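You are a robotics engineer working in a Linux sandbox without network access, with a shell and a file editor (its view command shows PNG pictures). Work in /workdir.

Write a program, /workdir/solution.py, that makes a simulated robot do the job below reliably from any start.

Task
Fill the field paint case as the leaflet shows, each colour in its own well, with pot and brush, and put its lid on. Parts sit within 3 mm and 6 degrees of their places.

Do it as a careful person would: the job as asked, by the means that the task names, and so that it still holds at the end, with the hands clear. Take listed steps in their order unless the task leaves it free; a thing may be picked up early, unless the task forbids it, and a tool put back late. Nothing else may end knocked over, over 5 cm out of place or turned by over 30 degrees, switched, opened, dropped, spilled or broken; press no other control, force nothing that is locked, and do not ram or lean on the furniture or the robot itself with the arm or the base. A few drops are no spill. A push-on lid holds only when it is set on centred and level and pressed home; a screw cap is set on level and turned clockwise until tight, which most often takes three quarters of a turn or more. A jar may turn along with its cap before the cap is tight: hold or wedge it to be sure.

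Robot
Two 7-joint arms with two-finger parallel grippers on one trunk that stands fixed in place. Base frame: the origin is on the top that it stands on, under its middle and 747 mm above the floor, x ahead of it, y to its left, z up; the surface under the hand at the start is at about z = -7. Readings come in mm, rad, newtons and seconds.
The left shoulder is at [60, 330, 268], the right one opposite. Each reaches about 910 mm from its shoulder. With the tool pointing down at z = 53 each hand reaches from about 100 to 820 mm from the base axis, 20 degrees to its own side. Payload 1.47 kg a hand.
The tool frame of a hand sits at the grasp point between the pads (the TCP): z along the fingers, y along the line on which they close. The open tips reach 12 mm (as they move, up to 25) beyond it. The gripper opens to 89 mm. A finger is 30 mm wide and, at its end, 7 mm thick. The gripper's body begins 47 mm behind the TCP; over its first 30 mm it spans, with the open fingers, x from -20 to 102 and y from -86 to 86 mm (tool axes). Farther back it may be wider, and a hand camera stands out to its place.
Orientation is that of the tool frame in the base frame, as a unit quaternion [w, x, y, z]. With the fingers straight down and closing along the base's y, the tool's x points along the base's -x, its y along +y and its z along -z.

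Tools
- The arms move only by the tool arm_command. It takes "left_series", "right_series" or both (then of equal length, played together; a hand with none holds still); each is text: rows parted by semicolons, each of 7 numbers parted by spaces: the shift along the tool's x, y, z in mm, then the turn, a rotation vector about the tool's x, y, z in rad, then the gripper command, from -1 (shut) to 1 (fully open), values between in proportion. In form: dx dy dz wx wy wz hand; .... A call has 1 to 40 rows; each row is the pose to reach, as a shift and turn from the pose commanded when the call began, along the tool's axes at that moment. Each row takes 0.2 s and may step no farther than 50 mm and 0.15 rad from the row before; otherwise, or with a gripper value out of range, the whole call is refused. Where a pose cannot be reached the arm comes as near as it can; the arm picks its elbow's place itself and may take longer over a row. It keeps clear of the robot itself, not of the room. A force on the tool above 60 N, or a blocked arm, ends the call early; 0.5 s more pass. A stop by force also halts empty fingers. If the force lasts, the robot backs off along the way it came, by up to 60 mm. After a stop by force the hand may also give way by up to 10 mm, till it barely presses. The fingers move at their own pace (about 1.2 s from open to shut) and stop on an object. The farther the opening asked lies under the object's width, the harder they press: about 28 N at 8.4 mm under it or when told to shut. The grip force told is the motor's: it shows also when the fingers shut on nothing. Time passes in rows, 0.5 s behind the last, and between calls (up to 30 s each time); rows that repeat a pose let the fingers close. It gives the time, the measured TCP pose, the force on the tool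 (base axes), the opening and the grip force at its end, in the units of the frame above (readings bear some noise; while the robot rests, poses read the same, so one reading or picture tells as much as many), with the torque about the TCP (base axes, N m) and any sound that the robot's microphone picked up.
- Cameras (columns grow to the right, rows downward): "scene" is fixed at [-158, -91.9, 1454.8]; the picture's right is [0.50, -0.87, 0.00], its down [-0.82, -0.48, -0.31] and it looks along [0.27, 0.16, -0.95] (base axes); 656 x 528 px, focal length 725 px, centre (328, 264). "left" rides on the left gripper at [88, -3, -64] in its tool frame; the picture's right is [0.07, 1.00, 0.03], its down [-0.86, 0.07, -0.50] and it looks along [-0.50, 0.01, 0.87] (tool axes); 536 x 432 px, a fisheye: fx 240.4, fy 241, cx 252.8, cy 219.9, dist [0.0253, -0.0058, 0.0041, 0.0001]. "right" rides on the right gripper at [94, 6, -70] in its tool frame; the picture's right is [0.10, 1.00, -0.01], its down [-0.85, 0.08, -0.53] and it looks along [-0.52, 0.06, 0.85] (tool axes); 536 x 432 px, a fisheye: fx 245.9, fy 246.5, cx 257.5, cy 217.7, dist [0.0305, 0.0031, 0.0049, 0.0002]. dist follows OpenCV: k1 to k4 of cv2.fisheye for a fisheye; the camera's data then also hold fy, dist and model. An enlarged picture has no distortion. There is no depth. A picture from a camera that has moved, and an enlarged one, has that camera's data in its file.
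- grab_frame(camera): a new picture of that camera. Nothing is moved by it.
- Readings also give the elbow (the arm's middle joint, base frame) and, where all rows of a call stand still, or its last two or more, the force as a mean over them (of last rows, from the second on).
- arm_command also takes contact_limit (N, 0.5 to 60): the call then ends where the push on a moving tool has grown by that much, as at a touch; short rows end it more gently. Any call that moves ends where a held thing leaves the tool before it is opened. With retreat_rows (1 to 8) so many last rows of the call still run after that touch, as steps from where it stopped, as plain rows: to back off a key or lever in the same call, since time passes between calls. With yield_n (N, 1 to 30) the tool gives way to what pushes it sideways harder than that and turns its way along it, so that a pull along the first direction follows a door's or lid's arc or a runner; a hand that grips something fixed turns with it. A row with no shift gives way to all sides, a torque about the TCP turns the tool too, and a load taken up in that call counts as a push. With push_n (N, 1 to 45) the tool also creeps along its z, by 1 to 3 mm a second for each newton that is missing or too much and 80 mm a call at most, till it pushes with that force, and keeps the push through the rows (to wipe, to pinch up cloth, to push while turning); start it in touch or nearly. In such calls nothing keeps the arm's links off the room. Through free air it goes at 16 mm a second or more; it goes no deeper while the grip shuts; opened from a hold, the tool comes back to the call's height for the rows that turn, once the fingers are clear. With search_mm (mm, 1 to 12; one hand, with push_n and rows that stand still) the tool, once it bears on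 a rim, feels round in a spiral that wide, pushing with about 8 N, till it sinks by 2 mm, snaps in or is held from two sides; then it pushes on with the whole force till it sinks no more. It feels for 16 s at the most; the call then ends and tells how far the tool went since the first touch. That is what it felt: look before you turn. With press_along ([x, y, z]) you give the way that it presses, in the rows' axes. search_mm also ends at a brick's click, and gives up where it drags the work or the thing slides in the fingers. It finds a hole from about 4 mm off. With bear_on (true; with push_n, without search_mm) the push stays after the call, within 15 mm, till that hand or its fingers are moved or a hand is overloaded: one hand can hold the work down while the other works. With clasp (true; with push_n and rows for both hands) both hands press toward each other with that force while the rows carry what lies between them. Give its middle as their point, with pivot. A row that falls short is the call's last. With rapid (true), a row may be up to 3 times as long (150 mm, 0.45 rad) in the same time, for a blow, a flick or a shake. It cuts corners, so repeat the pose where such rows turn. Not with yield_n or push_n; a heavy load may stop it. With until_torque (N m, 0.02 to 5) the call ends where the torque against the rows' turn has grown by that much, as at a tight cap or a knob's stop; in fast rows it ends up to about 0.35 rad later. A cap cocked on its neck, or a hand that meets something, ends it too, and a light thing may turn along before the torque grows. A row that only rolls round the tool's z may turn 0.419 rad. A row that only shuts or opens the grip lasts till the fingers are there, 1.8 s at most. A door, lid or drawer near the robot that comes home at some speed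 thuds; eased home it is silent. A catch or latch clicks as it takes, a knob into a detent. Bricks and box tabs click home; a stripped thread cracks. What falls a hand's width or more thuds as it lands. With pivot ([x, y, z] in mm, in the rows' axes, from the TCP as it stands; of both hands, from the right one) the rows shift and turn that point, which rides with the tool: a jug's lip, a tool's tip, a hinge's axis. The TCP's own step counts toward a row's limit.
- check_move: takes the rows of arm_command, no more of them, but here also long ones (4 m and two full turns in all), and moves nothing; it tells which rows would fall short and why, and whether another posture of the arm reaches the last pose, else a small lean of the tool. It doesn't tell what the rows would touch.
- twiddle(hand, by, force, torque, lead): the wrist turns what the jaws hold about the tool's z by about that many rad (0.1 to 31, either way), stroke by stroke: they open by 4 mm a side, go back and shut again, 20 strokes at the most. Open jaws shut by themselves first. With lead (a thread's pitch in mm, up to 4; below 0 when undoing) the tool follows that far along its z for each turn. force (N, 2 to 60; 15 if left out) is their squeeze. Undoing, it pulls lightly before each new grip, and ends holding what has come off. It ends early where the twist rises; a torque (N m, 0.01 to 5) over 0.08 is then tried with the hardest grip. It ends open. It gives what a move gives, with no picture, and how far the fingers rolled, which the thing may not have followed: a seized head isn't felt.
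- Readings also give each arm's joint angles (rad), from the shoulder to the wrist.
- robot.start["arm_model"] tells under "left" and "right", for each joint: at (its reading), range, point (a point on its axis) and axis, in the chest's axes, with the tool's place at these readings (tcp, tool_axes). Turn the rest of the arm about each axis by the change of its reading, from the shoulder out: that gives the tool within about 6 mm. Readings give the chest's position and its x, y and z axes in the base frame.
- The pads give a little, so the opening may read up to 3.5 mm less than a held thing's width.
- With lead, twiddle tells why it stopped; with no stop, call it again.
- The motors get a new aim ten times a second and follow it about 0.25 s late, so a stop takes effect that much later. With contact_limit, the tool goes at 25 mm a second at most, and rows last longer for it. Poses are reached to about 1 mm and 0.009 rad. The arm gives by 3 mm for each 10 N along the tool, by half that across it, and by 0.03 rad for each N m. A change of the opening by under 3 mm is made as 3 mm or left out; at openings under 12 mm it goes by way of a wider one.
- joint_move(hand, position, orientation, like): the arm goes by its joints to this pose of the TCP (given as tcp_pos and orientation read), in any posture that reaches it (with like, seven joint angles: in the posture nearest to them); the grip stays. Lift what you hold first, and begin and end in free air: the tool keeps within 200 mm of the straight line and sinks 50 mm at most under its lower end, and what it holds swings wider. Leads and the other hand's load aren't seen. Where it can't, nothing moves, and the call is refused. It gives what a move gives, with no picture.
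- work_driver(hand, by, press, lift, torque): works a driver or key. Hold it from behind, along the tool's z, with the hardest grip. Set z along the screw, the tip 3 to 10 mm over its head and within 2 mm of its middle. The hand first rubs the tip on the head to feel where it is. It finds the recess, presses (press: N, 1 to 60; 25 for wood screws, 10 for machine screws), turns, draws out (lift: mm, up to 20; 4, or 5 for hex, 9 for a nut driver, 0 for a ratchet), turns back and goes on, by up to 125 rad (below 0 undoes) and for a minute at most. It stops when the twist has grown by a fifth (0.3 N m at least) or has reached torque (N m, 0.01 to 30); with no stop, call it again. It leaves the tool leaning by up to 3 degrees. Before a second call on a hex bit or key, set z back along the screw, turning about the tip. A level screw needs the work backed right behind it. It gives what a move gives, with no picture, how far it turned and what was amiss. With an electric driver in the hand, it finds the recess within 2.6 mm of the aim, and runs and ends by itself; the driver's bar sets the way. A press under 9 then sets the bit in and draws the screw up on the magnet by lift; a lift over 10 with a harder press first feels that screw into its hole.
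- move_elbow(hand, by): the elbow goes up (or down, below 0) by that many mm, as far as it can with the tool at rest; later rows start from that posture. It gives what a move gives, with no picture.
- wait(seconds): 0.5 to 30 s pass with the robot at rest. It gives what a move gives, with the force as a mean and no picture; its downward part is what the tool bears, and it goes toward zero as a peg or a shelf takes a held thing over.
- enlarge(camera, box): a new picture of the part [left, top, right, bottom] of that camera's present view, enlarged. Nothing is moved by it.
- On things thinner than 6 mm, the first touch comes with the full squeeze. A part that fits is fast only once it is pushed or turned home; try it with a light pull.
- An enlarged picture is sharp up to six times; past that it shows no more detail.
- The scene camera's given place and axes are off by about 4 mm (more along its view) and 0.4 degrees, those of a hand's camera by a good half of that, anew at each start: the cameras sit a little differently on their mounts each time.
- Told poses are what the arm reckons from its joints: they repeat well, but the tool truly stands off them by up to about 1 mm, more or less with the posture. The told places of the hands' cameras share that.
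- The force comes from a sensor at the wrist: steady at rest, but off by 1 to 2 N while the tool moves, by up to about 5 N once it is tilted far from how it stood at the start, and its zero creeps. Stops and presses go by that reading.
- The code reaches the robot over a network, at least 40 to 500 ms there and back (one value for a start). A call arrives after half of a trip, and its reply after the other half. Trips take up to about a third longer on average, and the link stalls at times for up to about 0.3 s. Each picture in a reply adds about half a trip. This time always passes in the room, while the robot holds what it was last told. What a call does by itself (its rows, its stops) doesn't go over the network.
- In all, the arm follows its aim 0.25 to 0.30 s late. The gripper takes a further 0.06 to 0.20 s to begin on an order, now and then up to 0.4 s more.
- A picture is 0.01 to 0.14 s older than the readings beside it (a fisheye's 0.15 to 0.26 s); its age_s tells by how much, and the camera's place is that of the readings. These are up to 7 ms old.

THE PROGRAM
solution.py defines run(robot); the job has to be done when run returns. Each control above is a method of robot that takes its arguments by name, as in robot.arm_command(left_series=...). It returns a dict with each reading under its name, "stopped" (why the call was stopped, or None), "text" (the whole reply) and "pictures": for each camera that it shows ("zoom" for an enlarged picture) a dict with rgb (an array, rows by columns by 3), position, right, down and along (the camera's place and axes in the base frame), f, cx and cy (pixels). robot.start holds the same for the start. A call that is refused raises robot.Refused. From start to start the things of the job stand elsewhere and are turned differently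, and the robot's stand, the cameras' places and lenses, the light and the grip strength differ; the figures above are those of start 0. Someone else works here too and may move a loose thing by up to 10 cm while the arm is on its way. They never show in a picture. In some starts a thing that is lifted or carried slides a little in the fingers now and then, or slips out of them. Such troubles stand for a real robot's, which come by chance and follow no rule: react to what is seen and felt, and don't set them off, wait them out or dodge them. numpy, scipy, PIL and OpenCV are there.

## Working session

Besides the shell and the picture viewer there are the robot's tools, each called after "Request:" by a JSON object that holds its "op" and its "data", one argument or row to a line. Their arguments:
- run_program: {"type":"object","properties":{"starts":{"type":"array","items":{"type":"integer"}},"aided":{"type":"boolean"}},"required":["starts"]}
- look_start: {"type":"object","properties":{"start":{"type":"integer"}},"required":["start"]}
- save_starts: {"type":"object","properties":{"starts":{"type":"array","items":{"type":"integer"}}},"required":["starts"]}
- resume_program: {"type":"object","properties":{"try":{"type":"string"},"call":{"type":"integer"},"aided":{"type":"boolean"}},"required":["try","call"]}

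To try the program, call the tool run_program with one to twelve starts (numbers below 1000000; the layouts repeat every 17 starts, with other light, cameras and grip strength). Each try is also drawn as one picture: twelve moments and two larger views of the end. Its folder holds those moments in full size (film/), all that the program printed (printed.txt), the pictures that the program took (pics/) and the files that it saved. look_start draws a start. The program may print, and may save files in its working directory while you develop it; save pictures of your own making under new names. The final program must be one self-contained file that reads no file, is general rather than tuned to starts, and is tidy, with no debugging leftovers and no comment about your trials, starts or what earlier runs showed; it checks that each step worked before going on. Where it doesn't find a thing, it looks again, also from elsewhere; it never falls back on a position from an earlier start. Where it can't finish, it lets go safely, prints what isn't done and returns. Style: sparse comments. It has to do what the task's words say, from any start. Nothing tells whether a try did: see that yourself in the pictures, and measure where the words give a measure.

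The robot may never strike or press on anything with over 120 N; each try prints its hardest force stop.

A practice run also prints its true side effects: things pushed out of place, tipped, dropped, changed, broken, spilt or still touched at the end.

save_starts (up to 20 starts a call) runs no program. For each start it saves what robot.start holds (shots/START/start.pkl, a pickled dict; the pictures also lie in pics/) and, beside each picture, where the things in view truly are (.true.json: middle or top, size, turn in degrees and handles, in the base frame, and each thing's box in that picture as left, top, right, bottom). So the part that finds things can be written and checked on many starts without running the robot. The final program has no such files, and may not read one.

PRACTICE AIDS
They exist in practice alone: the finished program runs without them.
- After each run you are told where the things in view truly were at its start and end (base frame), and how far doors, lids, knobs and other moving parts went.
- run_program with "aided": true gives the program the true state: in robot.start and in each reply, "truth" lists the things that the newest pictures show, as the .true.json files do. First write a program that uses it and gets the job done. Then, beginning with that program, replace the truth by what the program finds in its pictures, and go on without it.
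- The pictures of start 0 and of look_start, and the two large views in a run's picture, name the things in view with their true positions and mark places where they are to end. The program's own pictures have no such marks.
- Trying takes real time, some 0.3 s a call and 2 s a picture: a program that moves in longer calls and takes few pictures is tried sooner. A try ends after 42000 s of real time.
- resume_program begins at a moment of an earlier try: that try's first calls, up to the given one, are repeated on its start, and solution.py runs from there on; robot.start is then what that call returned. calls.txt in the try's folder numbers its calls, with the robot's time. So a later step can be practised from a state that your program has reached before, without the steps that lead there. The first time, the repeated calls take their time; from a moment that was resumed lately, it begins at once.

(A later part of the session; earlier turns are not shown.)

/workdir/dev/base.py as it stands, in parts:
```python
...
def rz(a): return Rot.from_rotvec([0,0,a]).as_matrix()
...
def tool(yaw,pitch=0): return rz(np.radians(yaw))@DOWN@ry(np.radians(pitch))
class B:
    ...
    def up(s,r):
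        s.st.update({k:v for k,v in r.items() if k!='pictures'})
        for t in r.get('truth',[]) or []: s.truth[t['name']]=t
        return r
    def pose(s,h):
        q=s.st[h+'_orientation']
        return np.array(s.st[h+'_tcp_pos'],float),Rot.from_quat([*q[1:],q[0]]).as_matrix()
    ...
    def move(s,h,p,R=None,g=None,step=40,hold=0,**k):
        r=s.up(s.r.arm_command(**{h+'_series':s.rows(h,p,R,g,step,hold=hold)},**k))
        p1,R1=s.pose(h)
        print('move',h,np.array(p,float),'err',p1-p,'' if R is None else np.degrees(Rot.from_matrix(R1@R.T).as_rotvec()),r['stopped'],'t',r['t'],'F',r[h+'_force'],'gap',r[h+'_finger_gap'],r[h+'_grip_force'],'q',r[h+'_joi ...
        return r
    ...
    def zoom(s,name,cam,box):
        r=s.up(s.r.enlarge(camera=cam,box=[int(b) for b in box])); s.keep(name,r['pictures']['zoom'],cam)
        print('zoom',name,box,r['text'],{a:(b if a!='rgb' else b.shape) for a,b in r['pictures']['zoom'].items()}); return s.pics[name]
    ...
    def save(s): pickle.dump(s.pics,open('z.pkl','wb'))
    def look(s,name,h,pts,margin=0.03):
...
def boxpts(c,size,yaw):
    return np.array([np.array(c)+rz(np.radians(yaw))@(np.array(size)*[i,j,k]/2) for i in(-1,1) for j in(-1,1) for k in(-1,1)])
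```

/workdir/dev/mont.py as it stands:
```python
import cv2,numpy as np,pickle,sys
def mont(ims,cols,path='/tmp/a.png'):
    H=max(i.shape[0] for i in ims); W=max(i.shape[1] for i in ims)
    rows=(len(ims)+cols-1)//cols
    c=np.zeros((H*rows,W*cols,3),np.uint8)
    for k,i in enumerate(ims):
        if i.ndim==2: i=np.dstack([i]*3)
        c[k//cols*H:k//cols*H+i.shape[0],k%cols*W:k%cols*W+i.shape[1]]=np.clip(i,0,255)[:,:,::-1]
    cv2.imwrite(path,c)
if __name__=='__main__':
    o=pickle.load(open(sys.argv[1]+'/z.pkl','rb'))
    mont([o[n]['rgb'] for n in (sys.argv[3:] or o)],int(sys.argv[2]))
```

```bash
cd /workdir; cat dev/base.py > solution.py; cat >> solution.py <<'E'
def run(robot):
    b=B(robot)
    c=np.array([326,-90,0]); R=rz(np.radians(-79))
    def at(x,y,z): return c+R@[x,y,z]
    for i,(d,yaw,pit) in enumerate([((0,0,80),11,0),((80,15,80),11,0),((0,0,80),-79,0),((0,0,80),-169,0),((60,0,90),-30,25)]):
        b.move('right',c+d,tool(yaw,pit),hold=2)
        b.look('w%d'%i,'right',boxpts(at(-5,-10,14),[56,40,4],-79))
        b.look('p%d'%i,'right',boxpts(at(95,30,20),[70,110,20],-79))
        b.look('s%d'%i,'right',boxpts(at(-90,-50,20),[70,60,20],-79))
        b.look('t%d'%i,'right',boxpts(at(20,-50,20),[60,60,20],-79))
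        b.look('u%d'%i,'right',boxpts(at(-90,50,20),[70,60,20],-79))
    b.move('right',[400,-120,190],tool(11,-10),hold=2)
    b.zoom('leaf','right',[130,100,430,330])
    b.move('right',[430,-170,130],tool(11,-25),hold=2)
    b.zoom('leaf2','right',[170,120,390,320])
    b.save()
E
```

```text
(no output)
```

Request:
{"op": "run_program", "data": {
  "starts": [13],
  "aided": true
}}

```text
start 13: the program ran to its end; ended at 36 s after 34 calls; force stops 0; side effects: none; picture: runs/006_start13/film.png
truly, at the start (base frame, mm): large yellow paint pan middle [340.0, 212.0, 15.0], turned -11.0 degrees; large orange paint pan middle [361.0, -422.0, 15.0], turned -48.0 degrees; large red paint pan middle [218.0, 215.0, 15.0], turned -30.0 degrees; large pink paint pan middle [229.0, -302.0, 5.0], turned -82.0 degrees; large purple paint pan middle [234.0, -244.0, 5.0], turned -90.0 degrees; large blue paint pan middle [124.0, -6.0, 5.0], turned 102.0 degrees; large teal paint pan middle [334.0, 278.0, 10.0], turned -136.0 degrees; large green paint pan middle [364.0, -342.0, 15.0], turned -138.0 degrees; large beige paint pan middle [210.0, -63.0, 5.0], turned -159.0 degrees; large brown paint pan middle [242.0, 83.0, 15.0], turned -144.0 degrees; large grey paint pan middle [331.0, -283.0, 15.0], turned 31.0 degrees; large black paint pan middle [188.0, 249.0, 5.0], turned -89.0 degrees; steel water pot middle [464.0, 165.0, 19.0], turned -179.0 degrees; red travel brush middle [436.0, 37.0, 21.0], turned -79.0 degrees; paint case lid middle [517.0, -349.0, 24.0], turned 108.0 degrees; field paint case middle [326.0, -90.0, 23.0], turned -79.0 degrees
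truly, at the end (base frame, mm): large yellow paint pan middle [340.0, 212.0, 15.0], turned -11.0 degrees; large orange paint pan middle [361.0, -422.0, 15.0], turned -48.0 degrees; large red paint pan middle [218.0, 215.0, 15.0], turned -30.0 degrees; large pink paint pan middle [229.0, -302.0, 5.0], turned -82.0 degrees; large purple paint pan middle [234.0, -244.0, 5.0], turned -90.0 degrees; large blue paint pan middle [124.0, -6.0, 5.0], turned 102.0 degrees; large teal paint pan middle [334.0, 278.0, 10.0], turned -136.0 degrees; large green paint pan middle [364.0, -342.0, 15.0], turned -138.0 degrees; large beige paint pan middle [210.0, -63.0, 5.0], turned -159.0 degrees; large brown paint pan middle [242.0, 83.0, 15.0], turned -144.0 degrees; large grey paint pan middle [331.0, -283.0, 15.0], turned 31.0 degrees; large black paint pan middle [188.0, 249.0, 5.0], turned -89.0 degrees; steel water pot middle [464.0, 165.0, 19.0], turned -179.0 degrees; red travel brush middle [436.0, 37.0, 21.0], turned -79.0 degrees; paint case lid middle [517.0, -349.0, 24.0], turned 108.0 degrees; paint work board middle [397.0, -110.0, 9.0], turned -79.0 degrees
, -0.005, 0.599, -1.028] []
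look w2 want [-0.25 -0.18] [0.09 0.21] got [-0.28 -0.18] [0.12 0.21] 1365.8
look p2 want [-0.22  0.26] [0.46 0.66] got [-0.21  0.12] [0.46 0.8 ] 797.2
look s2 want [-0.93 -1.17] [-0.11 -0.23] got [-0.99 -1.17] [-0.05 -0.23] 568.0
look t2 want [-0.61 -0.08] [-0.11  0.37] got [-0.62 -0.11] [-0.11  0.4 ] 1057.9
look u2 want [ 0.12 -1.08] [ 1.03 -0.17] got [ 0.12 -1.07] [ 1.02 -0.17] 590.9
move right [326. -90.  80.] err [ 0.3  0.1 -0.3] [0.23 0.02 0.02] None t 20.0 F [-0.4, 0.0, -0.2] gap 88.8 0.0 q [0.621, -0.098, 0.112, 2.635, 0.024, 0.6, 0.522] []
look w3 want [-0.26 -0.04] [0.16 0.25] got [-0.26 -0.11] [0.16 0.31] 1272.0
look p3 want [ 0.28 -0.53] [1.29 0.34] got [ 0.27 -0.61] [1.29 0.41] 525.3
look s3 want [-0.85  0.06] [-0.28  0.46] got [-0.84 -0.02] [-0.28  0.54] 945.8
look t3 want [-0.13  0.11] [0.31 0.51] got [-0.13  0.09] [0.31 0.53] 1206.0
look u3 want [-1.18 -0.59] [-0.34  0.01] got [-1.18 -0.71] [-0.34  0.13] 636.0
move right [386. -90.  90.] err [ 0.1  0.3 -0.1] [-0.37  0.35 -0.41] None t 27.6 F [-0.3, 0.2, 0.0] gap 88.8 0.0 q [0.654, 0.188, -0.197, 2.241, 0.464, 1.028, -2.461] []
look w4 want [-0.42 -0.39] [0.03 0.05] got [-0.42 -0.4 ] [0.03 0.06] 1183.2
look p4 want [-0.93 -0.04] [-0.12  0.76] got [-0.92 -0.04] [-0.12  0.76] 665.2
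look s4 want [-0.28 -1.09] [ 0.4  -0.35] got [-0.31 -1.1 ] [ 0.44 -0.35] 714.1
look t4 want [-0.79 -0.59] [-0.17  0.02] got [-0.78 -0.59] [-0.17  0.02] 878.5
look u4 want [ 0.1  -0.53] [0.77 0.12] got [ 0.1  -0.54] [0.77 0.13] 801.7
move right [ 400. -120.  190.] err [ 0.3 -0.8  0.2] [ 0.17 -0.13  0.42] None t 33.1 F [-0.3, 0.0, -0.3] gap 88.8 0.1 q [0.696, -0.304, -0.115, 2.512, -0.143, 0.771, -2.662] []
zoom leaf [130, 100, 430, 330] 1.43 times; it has an f, cx and cy of its own {'position': array([ 299.5, -136.4,  241.1]), 'right': array([-0.25,  0.97, -0.05]), 'down': array([0.72, 0.22, 0.65]), 'along': array([ 0.64,  0.12, -0.76]), 'f': 332.6, 'cx': 270.9, 'cy': 262.5, 'age_s': 0.199, 'rgb': (536, 536, 3)}
move right [ 430. -170.  130.] err [-0.4 -0.1 -0.4] [ 0.07 -0.05 -0.17] None t 35.5 F [-0.2, 0.1, -0.5] gap 88.8 0.0 q [0.459, -0.25, -0.093, 2.786, -0.504, 0.197, -2.491] []
zoom leaf2 [170, 120, 390, 320] 2.12 times; it has an f, cx and cy of its own {'position': array([ 319.5, -186.5,  153. ]), 'right': array([-0.22,  0.97, -0.06]), 'down': array([0.54, 0.18, 0.83]), 'along': array([ 0.81,  0.15, -0.56]), 'f': 493.5, 'cx': 271.5, 'cy': 247.5, 'age_s': 0.21, 'rgb': (536, 536, 3)}
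```

```bash
cd /workdir; python3 dev/mont.py runs/006_start13 3 w0 w1 p1 s1 leaf leaf2
```

```text
(no output)
```

View /tmp/a.png

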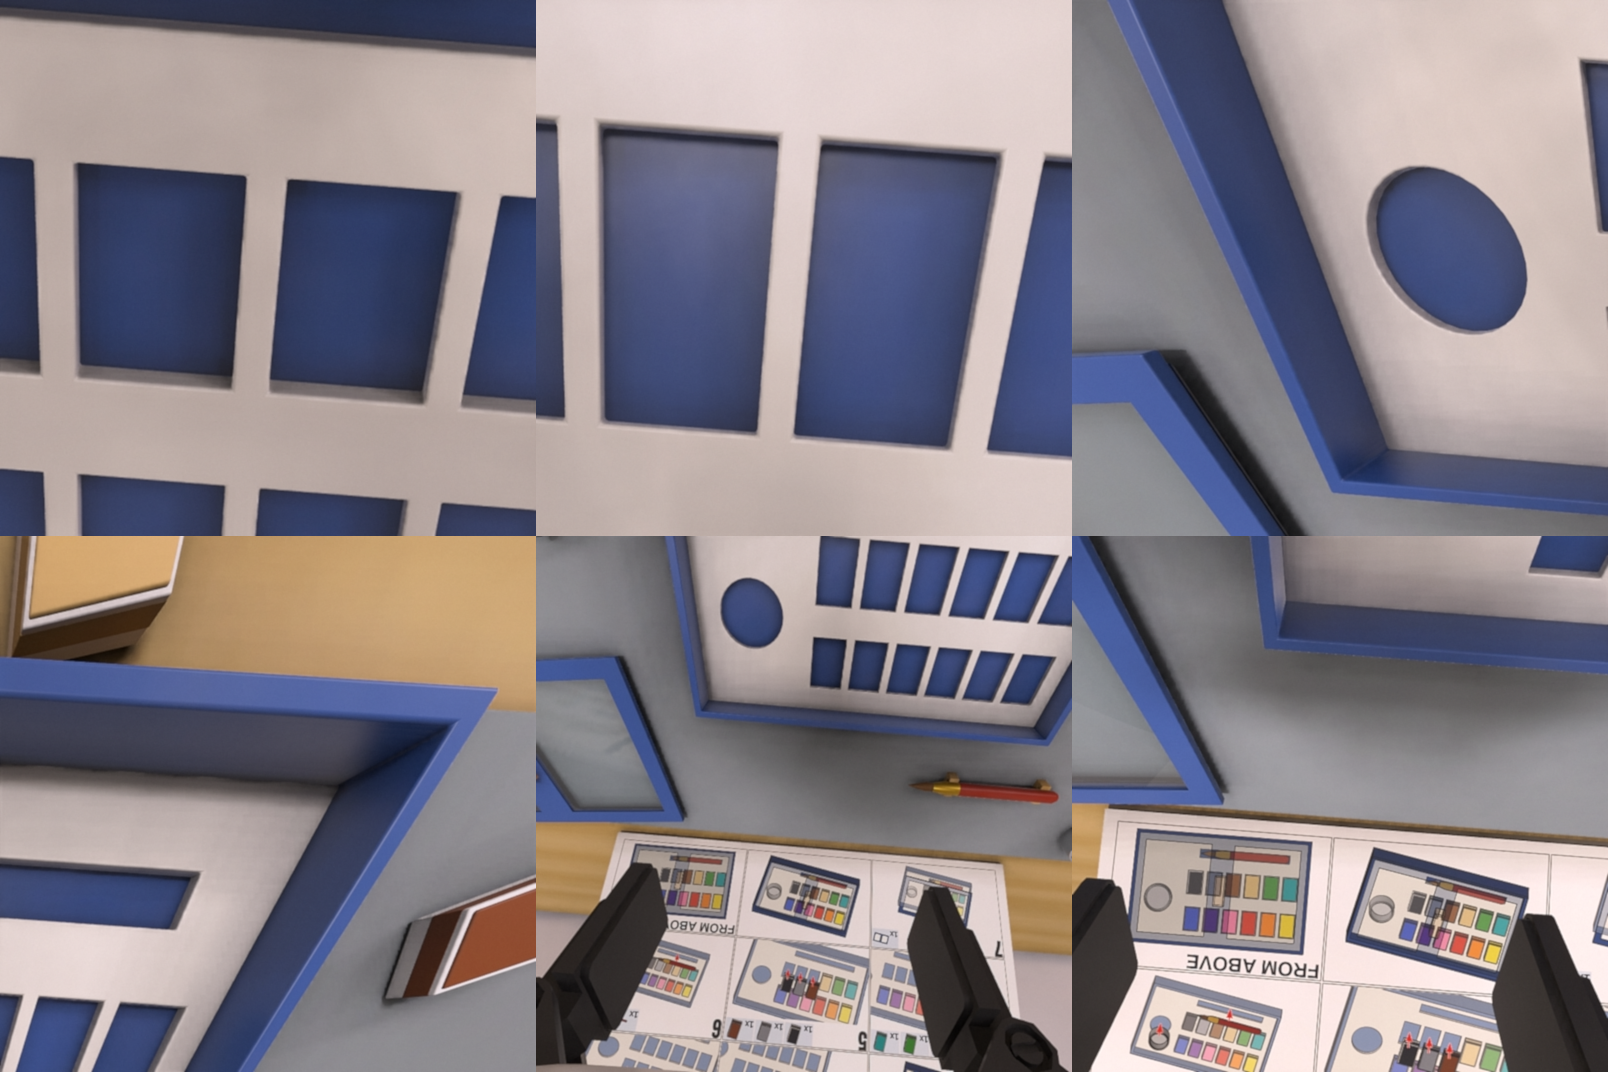

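```bash
cd /workdir; cat > dev/geo.py <<'E'
import sys; sys.path.insert(0,'/workdir/dev')
from base import *; from mont import mont
from scipy.optimize import least_squares
def camof(p,dm):
    A=np.array([p['right'],p['down'],p['along']]).T
    return p['position']+A@dm[:3], A@Rot.from_rotvec(dm[3:6]/100).as_matrix()
def proj(p,cam,X):
    d=(X-cam[0])@cam[1]; return d[...,:2]/d[...,2:]*p['f']+[p['cx']-.5,p['cy']-.5]
def seg(a,b,out,step=3,trim=2):
    a,b=np.array(a,float),np.array(b,float); L=np.linalg.norm(b-a)
    return a,b,out
def sample(segs,counts=None):
    P=[];T=[];O=[];cn=[]
    for i,(a,b,o) in enumerate(segs):
        a,b=np.array(a,float),np.array(b,float);L=np.linalg.norm(b-a)
        n=counts[i] if counts else max(1,int(L/3)); cn.append(n)
        t=(np.arange(n)+.5)/n*.8+.1
        P.append(a+t[:,None]*(b-a));T.append(np.tile((b-a)/L,(n,1)));O.append(np.tile(o,(n,1)))
    return np.vstack(P),np.vstack(T),np.vstack(O).astype(float),cn
def search(F,uv,n,L):
    s=np.arange(-L,L+.01,.5); q=(uv[:,None]+s[None,:,None]*n[:,None]).astype(np.float32)
    v=cv2.remap(F,q[...,0],q[...,1],cv2.INTER_LINEAR,borderValue=np.nan)
    g=v[:,4:]-v[:,:-4]; ok=np.isfinite(g).all(1); g=np.nan_to_num(g)
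    k=g[:,1:-1].argmax(1)+1; i=np.arange(len(k)); a,b,c=g[i,k-1],g[i,k],g[i,k+1]
    off=s[2:-2][k]+.25*(a-c)/np.minimum(a-2*b+c,-1e-9)
    return off,b*ok*(b>=a)*(b>=c)
def fit(pics,feat,model,P0,free,Ls,thr,prior={}):
    P=dict(P0)
    for L in Ls:
        obs=[]
        def world(P,p,ch=None,cn=None):
            dm=np.array([P['m%d'%i] for i in range(6)]); cam=camof(p,dm)
            j=p.get('j')
            o=np.array([P['x'],P['y'],P['z']]); R=rz(np.radians(P['yaw']))
            if j is not None: o=o+[P['jx%s'%j],P['jy%s'%j],P['jz%s'%j]]
            segs,ch=model(P,R.T@(cam[0]-o),ch); X,T,O,cn=sample(segs,cn)
            return cam,X@R.T+o,T@R.T,O@R.T,ch,cn
        for p in pics:
            cam,X,T,O,ch,cn=world(P,p); uv=proj(p,cam,X); t=proj(p,cam,X+T*.1)-uv; n=np.c_[-t[:,1],t[:,0]]; n/=np.linalg.norm(n,axis=1)[:,None]
            n*=np.sign(((proj(p,cam,X+O*.1)-uv)*n).sum(1))[:,None]
            k=p['f']/np.median((X-cam[0])@cam[1][:,2])
            off,st=search(feat(p),uv,n,max(3,L*k)); ok=st>thr
            obs.append((p,ch,cn,ok,(uv+off[:,None]*n)[ok],n[ok],k))
        def res(x):
            Q=dict(P); Q.update(zip(free,x)); r=[]
            for p,ch,cn,ok,uv,n,k in obs:
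                cam,X,*_=world(Q,p,ch,cn); r.append(((proj(p,cam,X[ok])-uv)*n).sum(1)/k)
            r.append([(Q[k]-P0[k])*w for k,w in prior.items()])
            return np.concatenate(r)
        s=least_squares(res,[P[k] for k in free],loss='cauchy',f_scale=max(.1,L/8),max_nfev=8,diff_step=None)
        P.update(zip(free,s.x)); print(L,len(s.fun),'med',np.median(abs(s.fun)))
    print({k:round(float(P[k]),2) for k in free})
    return P,obs,world
def blue(p):
    im=cv2.GaussianBlur(p['rgb'].astype(np.float32),(0,0),.7); return im[...,2]-im[...,0]*.92
def case_model(P,cam,ch):
    segs=[];new=[]
    def hole(a,b,n,zt,zb):
        a,b=np.array(a,float),np.array(b,float)
        vis=ch[len(new)] if ch else (cam[:2]-a)@n>0
        new.append(vis); z=zb if vis else zt
        segs.append(([*a,z],[*b,z],[*n,0]))
    def rect(cx,cy,w,h,zt,zb,sg=1):
        for n in ((1,0),(-1,0),(0,1),(0,-1)):
            n=np.array(n,float); t=np.array([-n[1],n[0]]); m=np.array([cx,cy])-n*[w/2,h/2]; e=t*[w/2,h/2]
            hole(m-e,m+e,n,zt,zb)
            if sg<0: segs[-1]=(segs[-1][0],segs[-1][1],[-n[0],-n[1],0])
    for i in range(6):
        for y in (P['y1'],P['y2']): rect(P['x0']+i*P['pitch'],y,P['ww'],P['wl'],0,-P['d'])
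    rect(P['sx'],P['sy'],P['sl'],P['sw'],0,-P['d'])
    for a in np.arange(24)*np.pi/12:
        n=np.array([np.cos(a),np.sin(a)]); t=np.array([-n[1],n[0]]); m=np.array([P['px'],P['py']])-n*P['pr']; hole(m-t*.5,m+t*.5,n,0,-P['d'])
    rect(0,0,P['il'],P['iw'],P['h'],0,-1)
    rect(0,0,P['ol'],P['ow'],-P['b'],P['h'])
    return segs,new
def draw(P,obs,world,idx):
    ims=[]
    for i in idx:
        p,ch,cn,ok,uv,n,k=obs[i]; im=p['rgb'].copy(); cam,X,*_=world(P,p,ch,cn)
        for u,o in zip(proj(p,cam,X),ok):
            if abs(u).max()<2000: cv2.circle(im,tuple(int(x*8) for x in u),8,(0,255,0) if o else (255,0,0),-1,cv2.LINE_AA,3)
        ims.append(im)
    mont(ims,3)
if __name__=='__main__':
    o=pickle.load(open('runs/006_start13/z.pkl','rb')); o5=pickle.load(open('runs/005_start13/z.pkl','rb'))
    P=dict(x=326,y=-90,z=16,yaw=-79,x0=-98,pitch=26.6,y1=41,y2=-9.7,ww=21,wl=32,d=3.5,sx=-32.6,sy=-50.6,sl=125,sw=12,px=84.6,py=14.2,pr=19,il=234,iw=143,h=20,ol=246,ow=155,b=7,**{'m%d'%i:0. for i in range(6)})
    pics=[o5['case%d'%i] for i in range(8)]
    P,obs,world=fit(pics,blue,case_model,P,['x','y','z','yaw']+['m%d'%i for i in range(6)],[4,2],8)
    pics+=[v for k,v in o.items() if not k.startswith('leaf')]
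    P,obs,world=fit(pics,blue,case_model,P,list(P),[2,1,.6],8)
    pickle.dump(P,open('/tmp/caseP.pkl','wb'))
E
time python3 dev/geo.py
```

```text
4 7548 med 0.4468818449014218
2 5270 med 0.23327444704432487
{'x': 325.74, 'y': -89.91, 'z': 18.28, 'yaw': -78.49, 'm0': -0.94, 'm1': 0.01, 'm2': -3.32, 'm3': 0.1, 'm4': 0.31, 'm5': -1.06}
2 8298 med 0.18616813246302275
1 10632 med 0.18860877059460923
0.6 10496 med 0.16422503322295995
{'x': 325.48, 'y': -89.8, 'z': 18.06, 'yaw': -79.3, 'x0': -97.58, 'pitch': 26.52, 'y1': 40.81, 'y2': -9.28, 'ww': 21.04, 'wl': 32.19, 'd': 3.36, 'sx': -31.56, 'sy': -50.01, 'sl': 125.18, 'sw': 11.66, 'px': 84.24, 'py': 15.25, 'pr': 18.92, 'il': 236.78, 'iw': 146.04, 'h': 17.57, 'ol': 245.96, 'ow': 155.16, 'b': 7.63, 'm0': -0.09, 'm1': 0.11, 'm2': -2.55, 'm3': 0.15, 'm4': -0.19, 'm5': 0.07}
real	0m34.193s
user	0m36.657s
sys	0m0.271s
```

```bash
cd /workdir
cat > dev/geo2.py <<'E'
from geo import *
o5=pickle.load(open('runs/005_start13/z.pkl','rb')); o4=pickle.load(open('runs/004_start13/z.pkl','rb')); o6=pickle.load(open('runs/006_start13/z.pkl','rb'))
C=pickle.load(open('/tmp/caseP.pkl','rb')); M={k:v for k,v in C.items() if k[0]=='m'}
def white(p): return np.log(cv2.GaussianBlur(p['rgb'].astype(np.float32),(0,0),.7).min(2)+60)*100
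def sides(w,l,cx=0,cy=0):
    for n in ((1,0),(-1,0),(0,1),(0,-1)):
        n=np.array(n,float); t=np.array([-n[1],n[0]]); m=n*[w/2,l/2]+[cx,cy]; e=t*[w/2,l/2]; yield m-e,m+e,n
def pan_model(P,cam,ch):
    segs=[]; new=ch or [ (cam[:2]-a)@n/np.linalg.norm(cam) for a,b,n in sides(P['w'],P['l'])]
    for v,(a,b,n),(c,d,_),(e,f,_),(g,h,_) in zip(new,sides(P['w'],P['l']),sides(P['cw'],P['cl']),sides(P['w']+.2,P['l']+.2),sides(P['w']-P['tp'],P['l']-P['tp'])):
        z=P['z3'] if v>0 else P['z4']
        segs.append(([*c,z],[*d,z],[*n,0]))
        if v>0:
            segs.append(([*e,P['z2']],[*f,P['z2']],[0,0,1]))
            segs.append(([*e,P['z1']],[*f,P['z1']],[0,0,-1]))
            segs.append(([*g,0],[*h,0],[0,0,1]))
            for k in (1,2,3):
                segs.append(([*g,k],[*g,k+1],[*(h-g),0])); segs.append(([*h,k],[*h,k+1],[*(g-h),0]))
        else: segs.append(([*a,P['z3']],[*b,P['z3']],[*-n,0]))
    return segs,new
pics=[o5['pan2'],dict(o4['pan_z'],j='a'),dict(o5['held0'],j='b')]
P=dict(x=364,y=-342,z=9.3,yaw=42,w=20.65,l=32,cw=18.4,cl=29.7,z1=5,z2=10.2,z3=11.2,z4=11.6,tp=0,**M,**{'j'+a+b:0. for a in 'xyz' for b in 'ab'})
J=['j'+a+b for a in 'xy' for b in 'ab']
P,obs,world=fit(pics,white,pan_model,P,['x','y','z','yaw']+J,[2,1],8)
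P,obs,world=fit(pics,white,pan_model,P,[k for k in P if k[0]!='m' and k not in ('z','jza','jzb')],[1,.5,.4],8)
ims=[]
def dr(P,obs,world,idx):
    for i in idx:
        p,ch,cn,ok,uv,n,k=obs[i]; im=p['rgb'].copy(); cam,X,*_=world(P,p,ch,cn)
        for u,o in zip(proj(p,cam,X),ok):
            if abs(u).max()<2000: cv2.circle(im,tuple(int(x*8) for x in u),8,(0,255,255) if o else (255,0,0),-1,cv2.LINE_AA,3)
        ims.append(im)
dr(P,obs,world,[0,2])
def lid_model(P,cam,ch):
    segs=[];new=[]
    def ring(w,l,cx,zv,zh,sg):
        for a,b,n in sides(w,l,cx):
            v=ch[len(new)] if ch else (cam[:2]-a)@n>0; new.append(v); z=zv if v else zh
            segs.append(([*a,z],[*b,z],[*(n*sg),0]))
    ring(P['ol'],P['ow'],0,-P['t'],0,-1)
    for s in (-1,1): ring(P['wl'],P['ww'],s*P['wx'],0,-P['g'],1)
    ring(P['kw'],P['kl'],0,0,P['kh'],1)
    return segs,new
pics=[o5[k+str(i)] for k in ('lid','knob') for i in range(3)]
P=dict(x=517,y=-350,z=20,yaw=-72,ol=246,ow=155.2,t=5,wl=92,ww=125,wx=61,g=1,kw=14,kl=42,kh=17,**M)
P,obs,world=fit(pics,blue,lid_model,P,['x','y','z','yaw'],[4,2],8)
P,obs,world=fit(pics,blue,lid_model,P,[k for k in P if k[0]!='m'],[3,2,1,.6],8)
dr(P,obs,world,[1])
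mont(ims,3)
L=dict(C,x=335,y=-49,yaw=-67,**{k:0. for k in M})
L,obs,world=fit([o5['lcase%d'%i] for i in range(7)],blue,case_model,L,['x','y','z','yaw']+list(M),[4,2,1,.6],8)
pickle.dump(L,open('/tmp/caseL.pkl','wb'))
E
python3 dev/geo2.py
```

```text
2 256 med 0.1359384753075468
1 258 med 0.06965956699623138
{'x': 363.96, 'y': -342.19, 'z': 11.01, 'yaw': 41.41, 'jxa': -0.01, 'jxb': -0.7, 'jya': -0.31, 'jyb': 0.25}
1 257 med 0.035913388054615095
0.5 250 med 0.02519774063026979
0.4 248 med 0.025456426009856196
{'x': 364.16, 'y': -342.03, 'yaw': 41.45, 'w': 20.59, 'l': 32.07, 'cw': 18.52, 'cl': 29.8, 'z1': 4.09, 'z2': 9.37, 'z3': 10.77, 'z4': 11.1, 'tp': 0.04, 'jxa': 0.08, 'jxb': -0.39, 'jya': -0.26, 'jyb': 0.42}
4 2045 med 0.6038710166855944
2 1605 med 0.40443685381703565
{'x': 517.1, 'y': -349.14, 'z': 19.16, 'yaw': -72.41}
3 1962 med 0.1812986048324816
2 2051 med 0.11532454476785665
1 2121 med 0.11676382431773845
0.6 2105 med 0.11188711445699484
{'x': 516.91, 'y': -349.38, 'z': 19.17, 'yaw': -72.45, 'ol': 245.71, 'ow': 155.03, 't': 4.11, 'wl': 92.94, 'ww': 127.16, 'wx': 62.48, 'g': 0.5, 'kw': 15.06, 'kl': 41.35, 'kh': 18.02}
4 5363 med 0.19150725831306414
2 6251 med 0.1555781556998195
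1 6257 med 0.15859251478995343
0.6 6260 med 0.15986179992399696
{'x': 335.45, 'y': -49.37, 'z': 18.83, 'yaw': -66.79, 'm0': -1.53, 'm1': -1.9, 'm2': -1.66, 'm3': -0.06, 'm4': -0.13, 'm5': -0.57}
```

View /tmp/a.png

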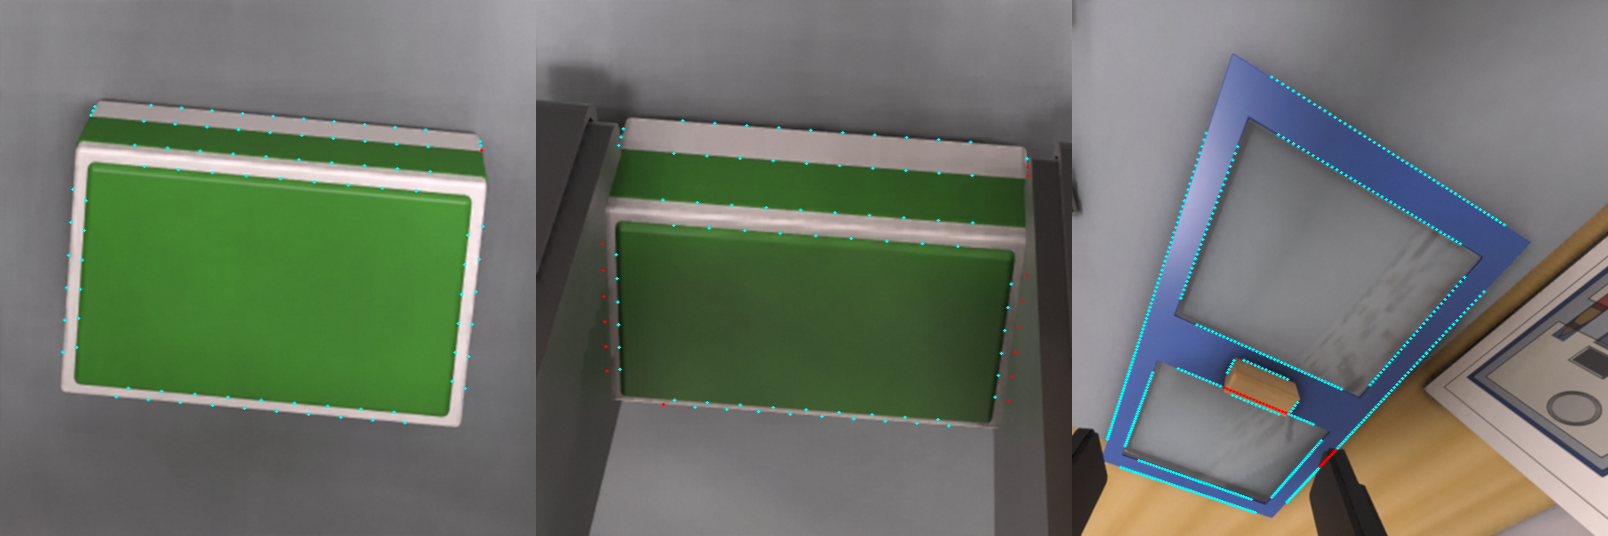

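```bash
cd /workdir; cat dev/base.py > solution.py; cat >> solution.py <<'E'
def run(robot):
    b=B(robot)
    def jm(h,p,R,like=None):
        q=Rot.from_matrix(R).as_quat(); k={'like':like} if like else {}
        try:
            r=b.up(robot.joint_move(hand=h,position=list(map(float,p)),orientation=[float(x) for x in (q[3],*q[:3])],**k))
            p1,R1=b.pose(h); print('jm',p,p1-p,np.degrees(Rot.from_matrix(R1@R.T).as_rotvec()),r['t'],r[h+'_joint angles'],r['stopped'])
        except robot.Refused as e: print('refused',p,e)
    P=np.array([326,-90,80.]); R=tool(191)
    jm('right',P,R,[0.73,-0.1,0,2.6,0,0.6,0.6])
    c=np.zeros(6)
    def step(d):
        nonlocal c
        c=c+d
        b.up(robot.arm_command(right_series=' '.join('%.5f'%x for x in [*d[:3],*np.radians(d[3:]),1])))
        p1,R1=b.pose('right'); print('cmd',c,'meas',R.T@(p1-P),np.degrees(Rot.from_matrix(R.T@R1).as_rotvec()))
    step(np.zeros(6)); step(np.zeros(6))
    for ax,s in ((0,.3),(1,.3),(4,.15),(5,.15)):
        for sg in (1,1,1,-1,-1,-1): step(np.eye(6)[ax]*s*sg)
    for sg in (1,1,-1,-1): step(np.eye(6)[2]*4*sg)
    jm('right',[326,-90,140],R,[0.73,-0.1,0,2.6,0,0.6,0.6])
    pan=boxpts([364,-342,15],[21,32,12],42)
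    for i,(d,yaw,pit) in enumerate([((0,0,60),222,0),((0,0,60),132,0),((0,0,60),177,0),((-40,0,60),177,25),((20,0,55),200,-20)]):
        jm('right',np.array([364,-342,0])+d,tool(yaw,pit),[0,-0.1,0,2.6,0,0.6,0.])
        b.up(robot.wait(seconds=.5)); b.look('pan%d'%i,'right',pan)
    jm('right',[364,-342,150],tool(180),[0,-0.1,0,2.6,0,0.6,0.])
    for p,yaw,pit in (([229,-302,60],188,0),([234,-244,60],180,0),([234,-244,60],180,15),([124,-6,70],102,0),([124,-6,70],-78,0),([34,-211,70],-78,0),([34,-211,70],-78,-20),([34,-211,70],102,30),([34,-105,70],-78,0),([34,-105,70],102,0)):
        az=np.arctan2(p[1]+330,p[0]-60); q7=(az-np.radians(yaw))%(2*np.pi)-np.pi
        jm('right',p,tool(yaw,pit),[az,-0.1,0,2.8,0,0.4,q7])
    b.zoom('mast','scene',[0,100,260,400])
    b.save()
E
```

```text
(no output)
```

Request:
{"op": "run_program", "data": {
  "starts": [13]
}}

```text
start 13: the program ran to its end; ended at 83 s after 59 calls; force stops 0; side effects: none; picture: runs/007_start13/film.png
truly, at the start (base frame, mm): large yellow paint pan middle [340.0, 212.0, 15.0], turned -11.0 degrees; large orange paint pan middle [361.0, -422.0, 15.0], turned -48.0 degrees; large red paint pan middle [218.0, 215.0, 15.0], turned -30.0 degrees; large pink paint pan middle [229.0, -302.0, 5.0], turned -82.0 degrees; large purple paint pan middle [234.0, -244.0, 5.0], turned -90.0 degrees; large blue paint pan middle [124.0, -6.0, 5.0], turned 102.0 degrees; large teal paint pan middle [334.0, 278.0, 10.0], turned -136.0 degrees; large green paint pan middle [364.0, -342.0, 15.0], turned -138.0 degrees; large beige paint pan middle [210.0, -63.0, 5.0], turned -159.0 degrees; large brown paint pan middle [242.0, 83.0, 15.0], turned -144.0 degrees; large grey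 paint pan middle [331.0, -283.0, 15.0], turned 31.0 degrees; large black paint pan middle [188.0, 249.0, 5.0], turned -89.0 degrees; steel water pot middle [464.0, 165.0, 19.0], turned -179.0 degrees; red travel brush middle [436.0, 37.0, 21.0], turned -79.0 degrees; paint case lid middle [517.0, -349.0, 24.0], turned 108.0 degrees; field paint case middle [326.0, -90.0, 23.0], turned -79.0 degrees
truly, at the end (base frame, mm): large yellow paint pan middle [340.0, 212.0, 15.0], turned -11.0 degrees; large orange paint pan middle [361.0, -422.0, 15.0], turned -48.0 degrees; large red paint pan middle [218.0, 215.0, 15.0], turned -30.0 degrees; large pink paint pan middle [229.0, -302.0, 5.0], turned -82.0 degrees; large purple paint pan middle [234.0, -244.0, 5.0], turned -90.0 degrees; large blue paint pan middle [124.0, -6.0, 5.0], turned 102.0 degrees; large teal paint pan middle [334.0, 278.0, 10.0], turned -136.0 degrees; large green paint pan middle [364.0, -342.0, 15.0], turned -138.0 degrees; large beige paint pan middle [210.0, -63.0, 5.0], turned -159.0 degrees; large brown paint pan middle [242.0, 83.0, 15.0], turned -144.0 degrees; large grey paint pan middle [331.0, -283.0, 15.0], turned 31.0 degrees; large black paint pan middle [188.0, 249.0, 5.0], turned -89.0 degrees; steel water pot middle [464.0, 165.0, 19.0], turned -179.0 degrees; red travel brush middle [436.0, 37.0, 21.0], turned -79.0 degrees; paint case lid middle [517.0, -349.0, 24.0], turned 108.0 degrees; field paint case middle [326.0, -90.0, 23.0], turned -79.0 degrees
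. -0.  4.  0. -0. -0.] meas [ 0.37 -0.34  3.7 ] [ 0.09  0.24 -0.02]
cmd [-0. -0.  0.  0. -0. -0.] meas [ 0.22 -0.06  0.4 ] [ 0.09  0.24 -0.02]
jm [326, -90, 140] [ 0.   0.3 -0.3] [ 0.14 -0.22  0.02] 38.3 [0.682, -0.248, 0.052, 2.576, 0.017, 0.81, 0.529] None
jm [ 364 -342   60] [ 0.1  0.1 -0.6] [ 0.32  0.12 -0.16] 40.7 [0.422, -0.23, -0.51, 2.824, -0.213, 0.531, -0.621] None
look pan0 want [-0.18  0.02] [0.12 0.27] got [-0.18 -0.  ] [0.12 0.3 ] 1785.3
jm [ 364 -342   60] [-0.1  0.2 -0.8] [ 0.    0.   -0.31] 45.0 [-0.637, -0.251, 0.656, 2.822, 0.3, 0.539, 0.588] None
look pan1 want [-0.14 -0.01] [0.08 0.29] got [-0.18 -0.01] [0.12 0.29] 1788.5
jm [ 364 -342   60] [ 0.2  0.3 -0.5] [-0.   -0.11 -0.09] 48.8 [-0.024, -0.208, -0.017, 2.831, -0.007, 0.515, 0.019] None
look pan2 want [-0.2  -0.02] [0.13 0.3 ] got [-0.2  -0.03] [0.13 0.31] 1609.9
refused [ 324 -342   60] it found no way there; nothing moved
look pan3 want [-0.2  -0.02] [0.13 0.3 ] got [-0.2  -0.03] [0.13 0.31] 1609.9
jm [ 384 -342   55] [-0.3 -0.1 -0.3] [-0.06  0.21 -0.24] 54.5 [0.244, 0.094, -0.218, 2.466, -0.112, 0.922, -0.239] None
look pan4 want [-0.25  0.04] [0.07 0.27] got [-0.26 -0.01] [0.07 0.32] 1625.6
jm [364, -342, 150] [-0.2 -0.2 -0.1] [-0.11  0.    0.  ] 58.1 [-0.021, -0.471, -0.019, 2.726, -0.014, 0.888, -0.028] None
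refused [229, -302, 60] it found no way there; nothing moved
refused [234, -244, 60] it found no way there; nothing moved
refused [234, -244, 60] it found no way there; nothing moved
jm [124, -6, 70] [0.  0.6 0. ] [-0.09  0.07  0.02] 63.4 [1.302, -0.152, 0.077, 2.733, 0.024, 0.564, 2.717] None
jm [124, -6, 70] [-0.1  0.4 -0.2] [-0.02  0.16 -0.07] 68.0 [1.415, -0.154, -0.042, 2.735, -0.009, 0.56, -0.396] None
refused [34, -211, 70] it found no way there; nothing moved
jm [34, -211, 70] [-0.2  0.3 -0.2] [ 0.02 -0.03 -0.04] 70.1 [1.761, -0.742, 0.035, 3.112, 0.024, 1.119, -0.012] None
jm [34, -211, 70] [0.1 0.2 0.1] [-0.26 -0.08  0.04] 74.3 [2.438, -0.588, -0.763, 2.96, -0.368, 1.22, -2.815] None
refused [34, -105, 70] it found no way there; nothing moved
jm [34, -105, 70] [ 0.3  0.4 -0.5] [-0.02  0.16 -0.23] 81.9 [1.316, -0.637, 0.508, 3.06, 0.463, 0.71, 2.74] None
zoom mast [0, 100, 260, 400] 1.76 times; it has an f, cx and cy of its own {'position': array([  -1. , -869.4,  757.1]), 'right': array([ 0.88, -0.47,  0.  ]), 'down': array([-0.3 , -0.56, -0.77]), 'along': array([ 0.36,  0.69, -0.63]), 'f': 1208.5, 'cx': 577.3, 'cy': 288.6, 'age_s': 0.026, 'rgb': (528, 656, 3)}
```

```bash
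cd /workdir; grep -v "^look\|^zoom" runs/007_start13/printed.txt | cut -c1-250 | sed 's/  */ /g'
```

```text
jm [326. -90. 80.] [-0.3 -0.2 -0.3] [-0.02 0.23 0.25] 4.3 [0.689, -0.096, 0.045, 2.632, 0.012, 0.607, 0.529] None
cmd [0. 0. 0. 0. 0. 0.] meas [-0.1 -0.02 0.1 ] [ 0.02 -0.23 -0.25]
cmd [0. 0. 0. 0. 0. 0.] meas [-0.1 -0.02 0.1 ] [ 0.02 -0.23 -0.25]
cmd [0.3 0. 0. 0. 0. 0. ] meas [-0.1 -0.02 0.1 ] [ 0.02 -0.23 -0.25]
cmd [0.6 0. 0. 0. 0. 0. ] meas [0.71 0.55 0. ] [ 0.02 -0.23 -0.25]
cmd [0.9 0. 0. 0. 0. 0. ] meas [0.63 0.43 0. ] [ 0.02 -0.23 -0.25]
cmd [0.6 0. 0. 0. 0. 0. ] meas [0.73 0.45 0. ] [ 0.02 -0.23 -0.25]
cmd [0.3 0. 0. 0. 0. 0. ] meas [0.73 0.45 0. ] [ 0.02 -0.23 -0.25]
cmd [-0. 0. 0. 0. 0. 0.] meas [-0.1 -0.02 0.1 ] [ 0.02 -0.23 -0.25]
cmd [-0. 0.3 0. 0. 0. 0. ] meas [-0.02 0.1 0.1 ] [ 0.02 -0.23 -0.25]
cmd [-0. 0.6 0. 0. 0. 0. ] meas [-0.02 0.1 0.1 ] [ 0.02 -0.23 -0.25]
cmd [-0. 0.9 0. 0. 0. 0. ] meas [0.13 1.45 0.1 ] [ 0.02 -0.23 -0.25]
cmd [-0. 0.6 0. 0. 0. 0. ] meas [0.05 1.33 0.1 ] [ 0.02 -0.23 -0.25]
cmd [-0. 0.3 0. 0. 0. 0. ] meas [ 0.02 -0.1 0.2 ] [ 0.02 -0.23 -0.25]
cmd [-0. -0. 0. 0. 0. 0.] meas [0. 0. 0.2] [ 0.02 -0.23 -0.25]
cmd [-0. -0. 0. 0. 0.15 0. ] meas [0. 0. 0.2] [ 0.02 -0.23 -0.25]
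cmd [-0. -0. 0. 0. 0.3 0. ] meas [ 0.31 -0.04 0.1 ] [ 0.09 0.24 -0.02]
cmd [-0. -0. 0. 0. 0.45 0. ] meas [ 0.31 -0.04 0.2 ] [ 0.1 0.13 -0.02]
cmd [-0. -0. 0. 0. 0.3 0. ] meas [ 0.31 -0.04 0.2 ] [ 0.1 0.13 -0.02]
cmd [-0. -0. 0. 0. 0.15 0. ] meas [ 0.31 -0.04 0.2 ] [ 0.1 0.13 -0.02]
cmd [-0. -0. 0. 0. -0. 0.] meas [ 0.31 -0.04 0.2 ] [ 0.1 0.13 -0.02]
cmd [-0. -0. 0. 0. -0. 0.15] meas [ 0.31 -0.04 0.2 ] [ 0.1 0.13 -0.02]
cmd [-0. -0. 0. 0. -0. 0.3] meas [ 0.31 -0.04 0.2 ] [ 0.1 0.13 -0.02]
cmd [-0. -0. 0. 0. -0. 0.45] meas [ 0.31 -0.04 0.2 ] [0.1 0.13 0.45]
cmd [-0. -0. 0. 0. -0. 0.3] meas [ 0.31 -0.04 0.2 ] [0.1 0.13 0.45]
cmd [-0. -0. 0. 0. -0. 0.15] meas [ 0.31 -0.04 0.2 ] [ 0.1 0.13 -0.02]
cmd [-0. -0. 0. 0. -0. -0.] meas [ 0.31 -0.04 0.2 ] [ 0.1 0.13 -0.02]
cmd [-0. -0. 4. 0. -0. -0.] meas [-0.21 0.57 3.9 ] [ 0.1 0.13 -0.02]
cmd [-0. -0. 8. 0. -0. -0.] meas [0.12 0.43 8.4 ] [ 0.1 0.13 -0.02]
cmd [-0. -0. 4. 0. -0. -0.] meas [ 0.37 -0.34 3.7 ] [ 0.09 0.24 -0.02]
cmd [-0. -0. 0. 0. -0. -0.] meas [ 0.22 -0.06 0.4 ] [ 0.09 0.24 -0.02]
jm [326, -90, 140] [ 0. 0.3 -0.3] [ 0.14 -0.22 0.02] 38.3 [0.682, -0.248, 0.052, 2.576, 0.017, 0.81, 0.529] None
jm [ 364 -342 60] [ 0.1 0.1 -0.6] [ 0.32 0.12 -0.16] 40.7 [0.422, -0.23, -0.51, 2.824, -0.213, 0.531, -0.621] None
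jm [ 364 -342 60] [-0.1 0.2 -0.8] [ 0. 0. -0.31] 45.0 [-0.637, -0.251, 0.656, 2.822, 0.3, 0.539, 0.588] None
jm [ 364 -342 60] [ 0.2 0.3 -0.5] [-0. -0.11 -0.09] 48.8 [-0.024, -0.208, -0.017, 2.831, -0.007, 0.515, 0.019] None
refused [ 324 -342 60] it found no way there; nothing moved
jm [ 384 -342 55] [-0.3 -0.1 -0.3] [-0.06 0.21 -0.24] 54.5 [0.244, 0.094, -0.218, 2.466, -0.112, 0.922, -0.239] None
jm [364, -342, 150] [-0.2 -0.2 -0.1] [-0.11 0. 0. ] 58.1 [-0.021, -0.471, -0.019, 2.726, -0.014, 0.888, -0.028] None
refused [229, -302, 60] it found no way there; nothing moved
refused [234, -244, 60] it found no way there; nothing moved
refused [234, -244, 60] it found no way there; nothing moved
jm [124, -6, 70] [0. 0.6 0. ] [-0.09 0.07 0.02] 63.4 [1.302, -0.152, 0.077, 2.733, 0.024, 0.564, 2.717] None
jm [124, -6, 70] [-0.1 0.4 -0.2] [-0.02 0.16 -0.07] 68.0 [1.415, -0.154, -0.042, 2.735, -0.009, 0.56, -0.396] None
refused [34, -211, 70] it found no way there; nothing moved
jm [34, -211, 70] [-0.2 0.3 -0.2] [ 0.02 -0.03 -0.04] 70.1 [1.761, -0.742, 0.035, 3.112, 0.024, 1.119, -0.012] None
jm [34, -211, 70] [0.1 0.2 0.1] [-0.26 -0.08 0.04] 74.3 [2.438, -0.588, -0.763, 2.96, -0.368, 1.22, -2.815] None
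refused [34, -105, 70] it found no way there; nothing moved
jm [34, -105, 70] [ 0.3 0.4 -0.5] [-0.02 0.16 -0.23] 81.9 [1.316, -0.637, 0.508, 3.06, 0.463, 0.71, 2.74] None
```

```bash
cd /workdir
cat > dev/geo3.py <<'E'
from geo import *
o5=pickle.load(open('runs/005_start13/z.pkl','rb')); o7=pickle.load(open('runs/007_start13/z.pkl','rb'))
C=pickle.load(open('/tmp/caseP.pkl','rb')); M={k:v for k,v in C.items() if k[0]=='m'}
def white(p): return cv2.GaussianBlur(p['rgb'].astype(np.float32),(0,0),.7).min(2)
def sides(w,l,cx=0,cy=0):
    for n in ((1,0),(-1,0),(0,1),(0,-1)):
        n=np.array(n,float); t=np.array([-n[1],n[0]]); m=n*[w/2,l/2]+[cx,cy]; e=t*[w/2,l/2]; yield m-e,m+e,n
def pan_model(P,cam,ch):
    segs=[]; new=ch or [ (cam[:2]-a)@n/np.linalg.norm(cam) for a,b,n in sides(P['w'],P['l'])]
    for v,(a,b,n),(c,d,_),(e,f,_),(g,h,_) in zip(new,sides(P['w'],P['l']),sides(P['cw'],P['cl']),sides(P['w']+P['tp'],P['l']+P['tp']),sides(P['w']+P['tb'],P['l']+P['tb'])):
        z=P['z3'] if v>-.3 else P['z4']
        segs.append(([*c,z],[*d,z],[*n,0]))
        if v>0:
            segs.append(([*e,P['z2']],[*f,P['z2']],[0,0,1]))
            segs.append(([*e,P['z1']],[*f,P['z1']],[0,0,-1]))
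            segs.append(([*g,0],[*h,0],[0,0,1]))
            for k in (1,2,3):
                segs.append(([*g,k],[*g,k+1],[*(h-g),0])); segs.append(([*h,k],[*h,k+1],[*(g-h),0]))
        else: segs.append(([*a,P['z3']],[*b,P['z3']],[*-n,0]))
    return segs,new
pics=[o7['pan0'],dict(o7['pan1'],j='a'),dict(o7['pan2'],j='b'),dict(o7['pan4'],j='c'),o5['pan2']]
P=dict(x=364,y=-342,z=9.3,yaw=42,w=20.3,l=31.6,cw=18.4,cl=29.7,z1=4.2,z2=9.5,z3=11,z4=11.4,tp=0.5,tb=0.3,**M,**{'j'+a+b:0. for a in 'xyz' for b in 'abc'})
J=['j'+a+b for a in 'xyz' for b in 'abc']
P,obs,world=fit(pics,white,pan_model,P,['x','y','z','yaw']+J,[2,1],5)
P,obs,world=fit(pics,white,pan_model,P,[k for k in P if k[0]!='m' and k!='tp'],[1,.5,.4],5)
draw(P,obs,world,[1,2,3])
L=pickle.load(open('/tmp/caseL.pkl','rb')); dm=np.array([L['m%d'%i] for i in range(6)])
def hit(p,uv,z):
    c,A=camof(p,dm); d=A@[(uv[0]+.5-p['cx'])/p['f'],(uv[1]+.5-p['cy'])/p['f'],1]; return c+d*(z-c[2])/d[2]
p=o5['pot0']
for a,b in (((97,352),(487,352)),((127,356),(457,356)),((292,202),(292,505))):
    A,B_=hit(p,a,29.5),hit(p,b,29.5); print('pot',np.linalg.norm(A-B_),(A+B_)/2)
p=o5['brush0']; R=rz(np.radians(-79))
for uv in ((36,296),(108,292),(189,288),(517,264),(300,259),(302,302)): print('brush',R.T@(hit(p,uv,21)-[436,37,21]))
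E
python3 dev/geo3.py
```

```text
2 453 med 0.1408950762678165
1 446 med 0.07375432039643065
{'x': 364.2, 'y': -341.73, 'z': 10.28, 'yaw': 41.72, 'jxa': -0.07, 'jxb': 0.01, 'jxc': 0.04, 'jya': -0.14, 'jyb': 0.03, 'jyc': 0.07, 'jza': 0.14, 'jzb': 0.1, 'jzc': -0.02}
1 449 med 0.02723363345507141
0.5 438 med 0.021774342150925025
0.4 423 med 0.01918549241041596
{'x': 364.22, 'y': -341.69, 'z': 10.51, 'yaw': 41.42, 'w': 20.55, 'l': 31.62, 'cw': 18.56, 'cl': 29.65, 'z1': 4.14, 'z2': 9.58, 'z3': 10.71, 'z4': 11.12, 'tb': 0.13, 'jxa': 0.73, 'jxb': 0.31, 'jxc': 1.01, 'jya': -0.93, 'jyb': -0.06, 'jyc': 0.34, 'jza': 1.4, 'jzb': 0.42, 'jzc': 0.64}
pot 37.81149448282575 [463.62 164.13  29.5 ]
pot 32.04585802669184 [464.12 164.1   29.5 ]
pot 37.929284287849654 [464.96 164.08  29.5 ]
brush [62.14  1.94  0.  ]
brush [42.68  2.19 -0.  ]
brush [21.09  2.62  0.  ]
brush [-63.47   1.83   0.  ]
brush [-8.35 -4.34  0.  ]
brush [-8.41  9.79  0.  ]
```

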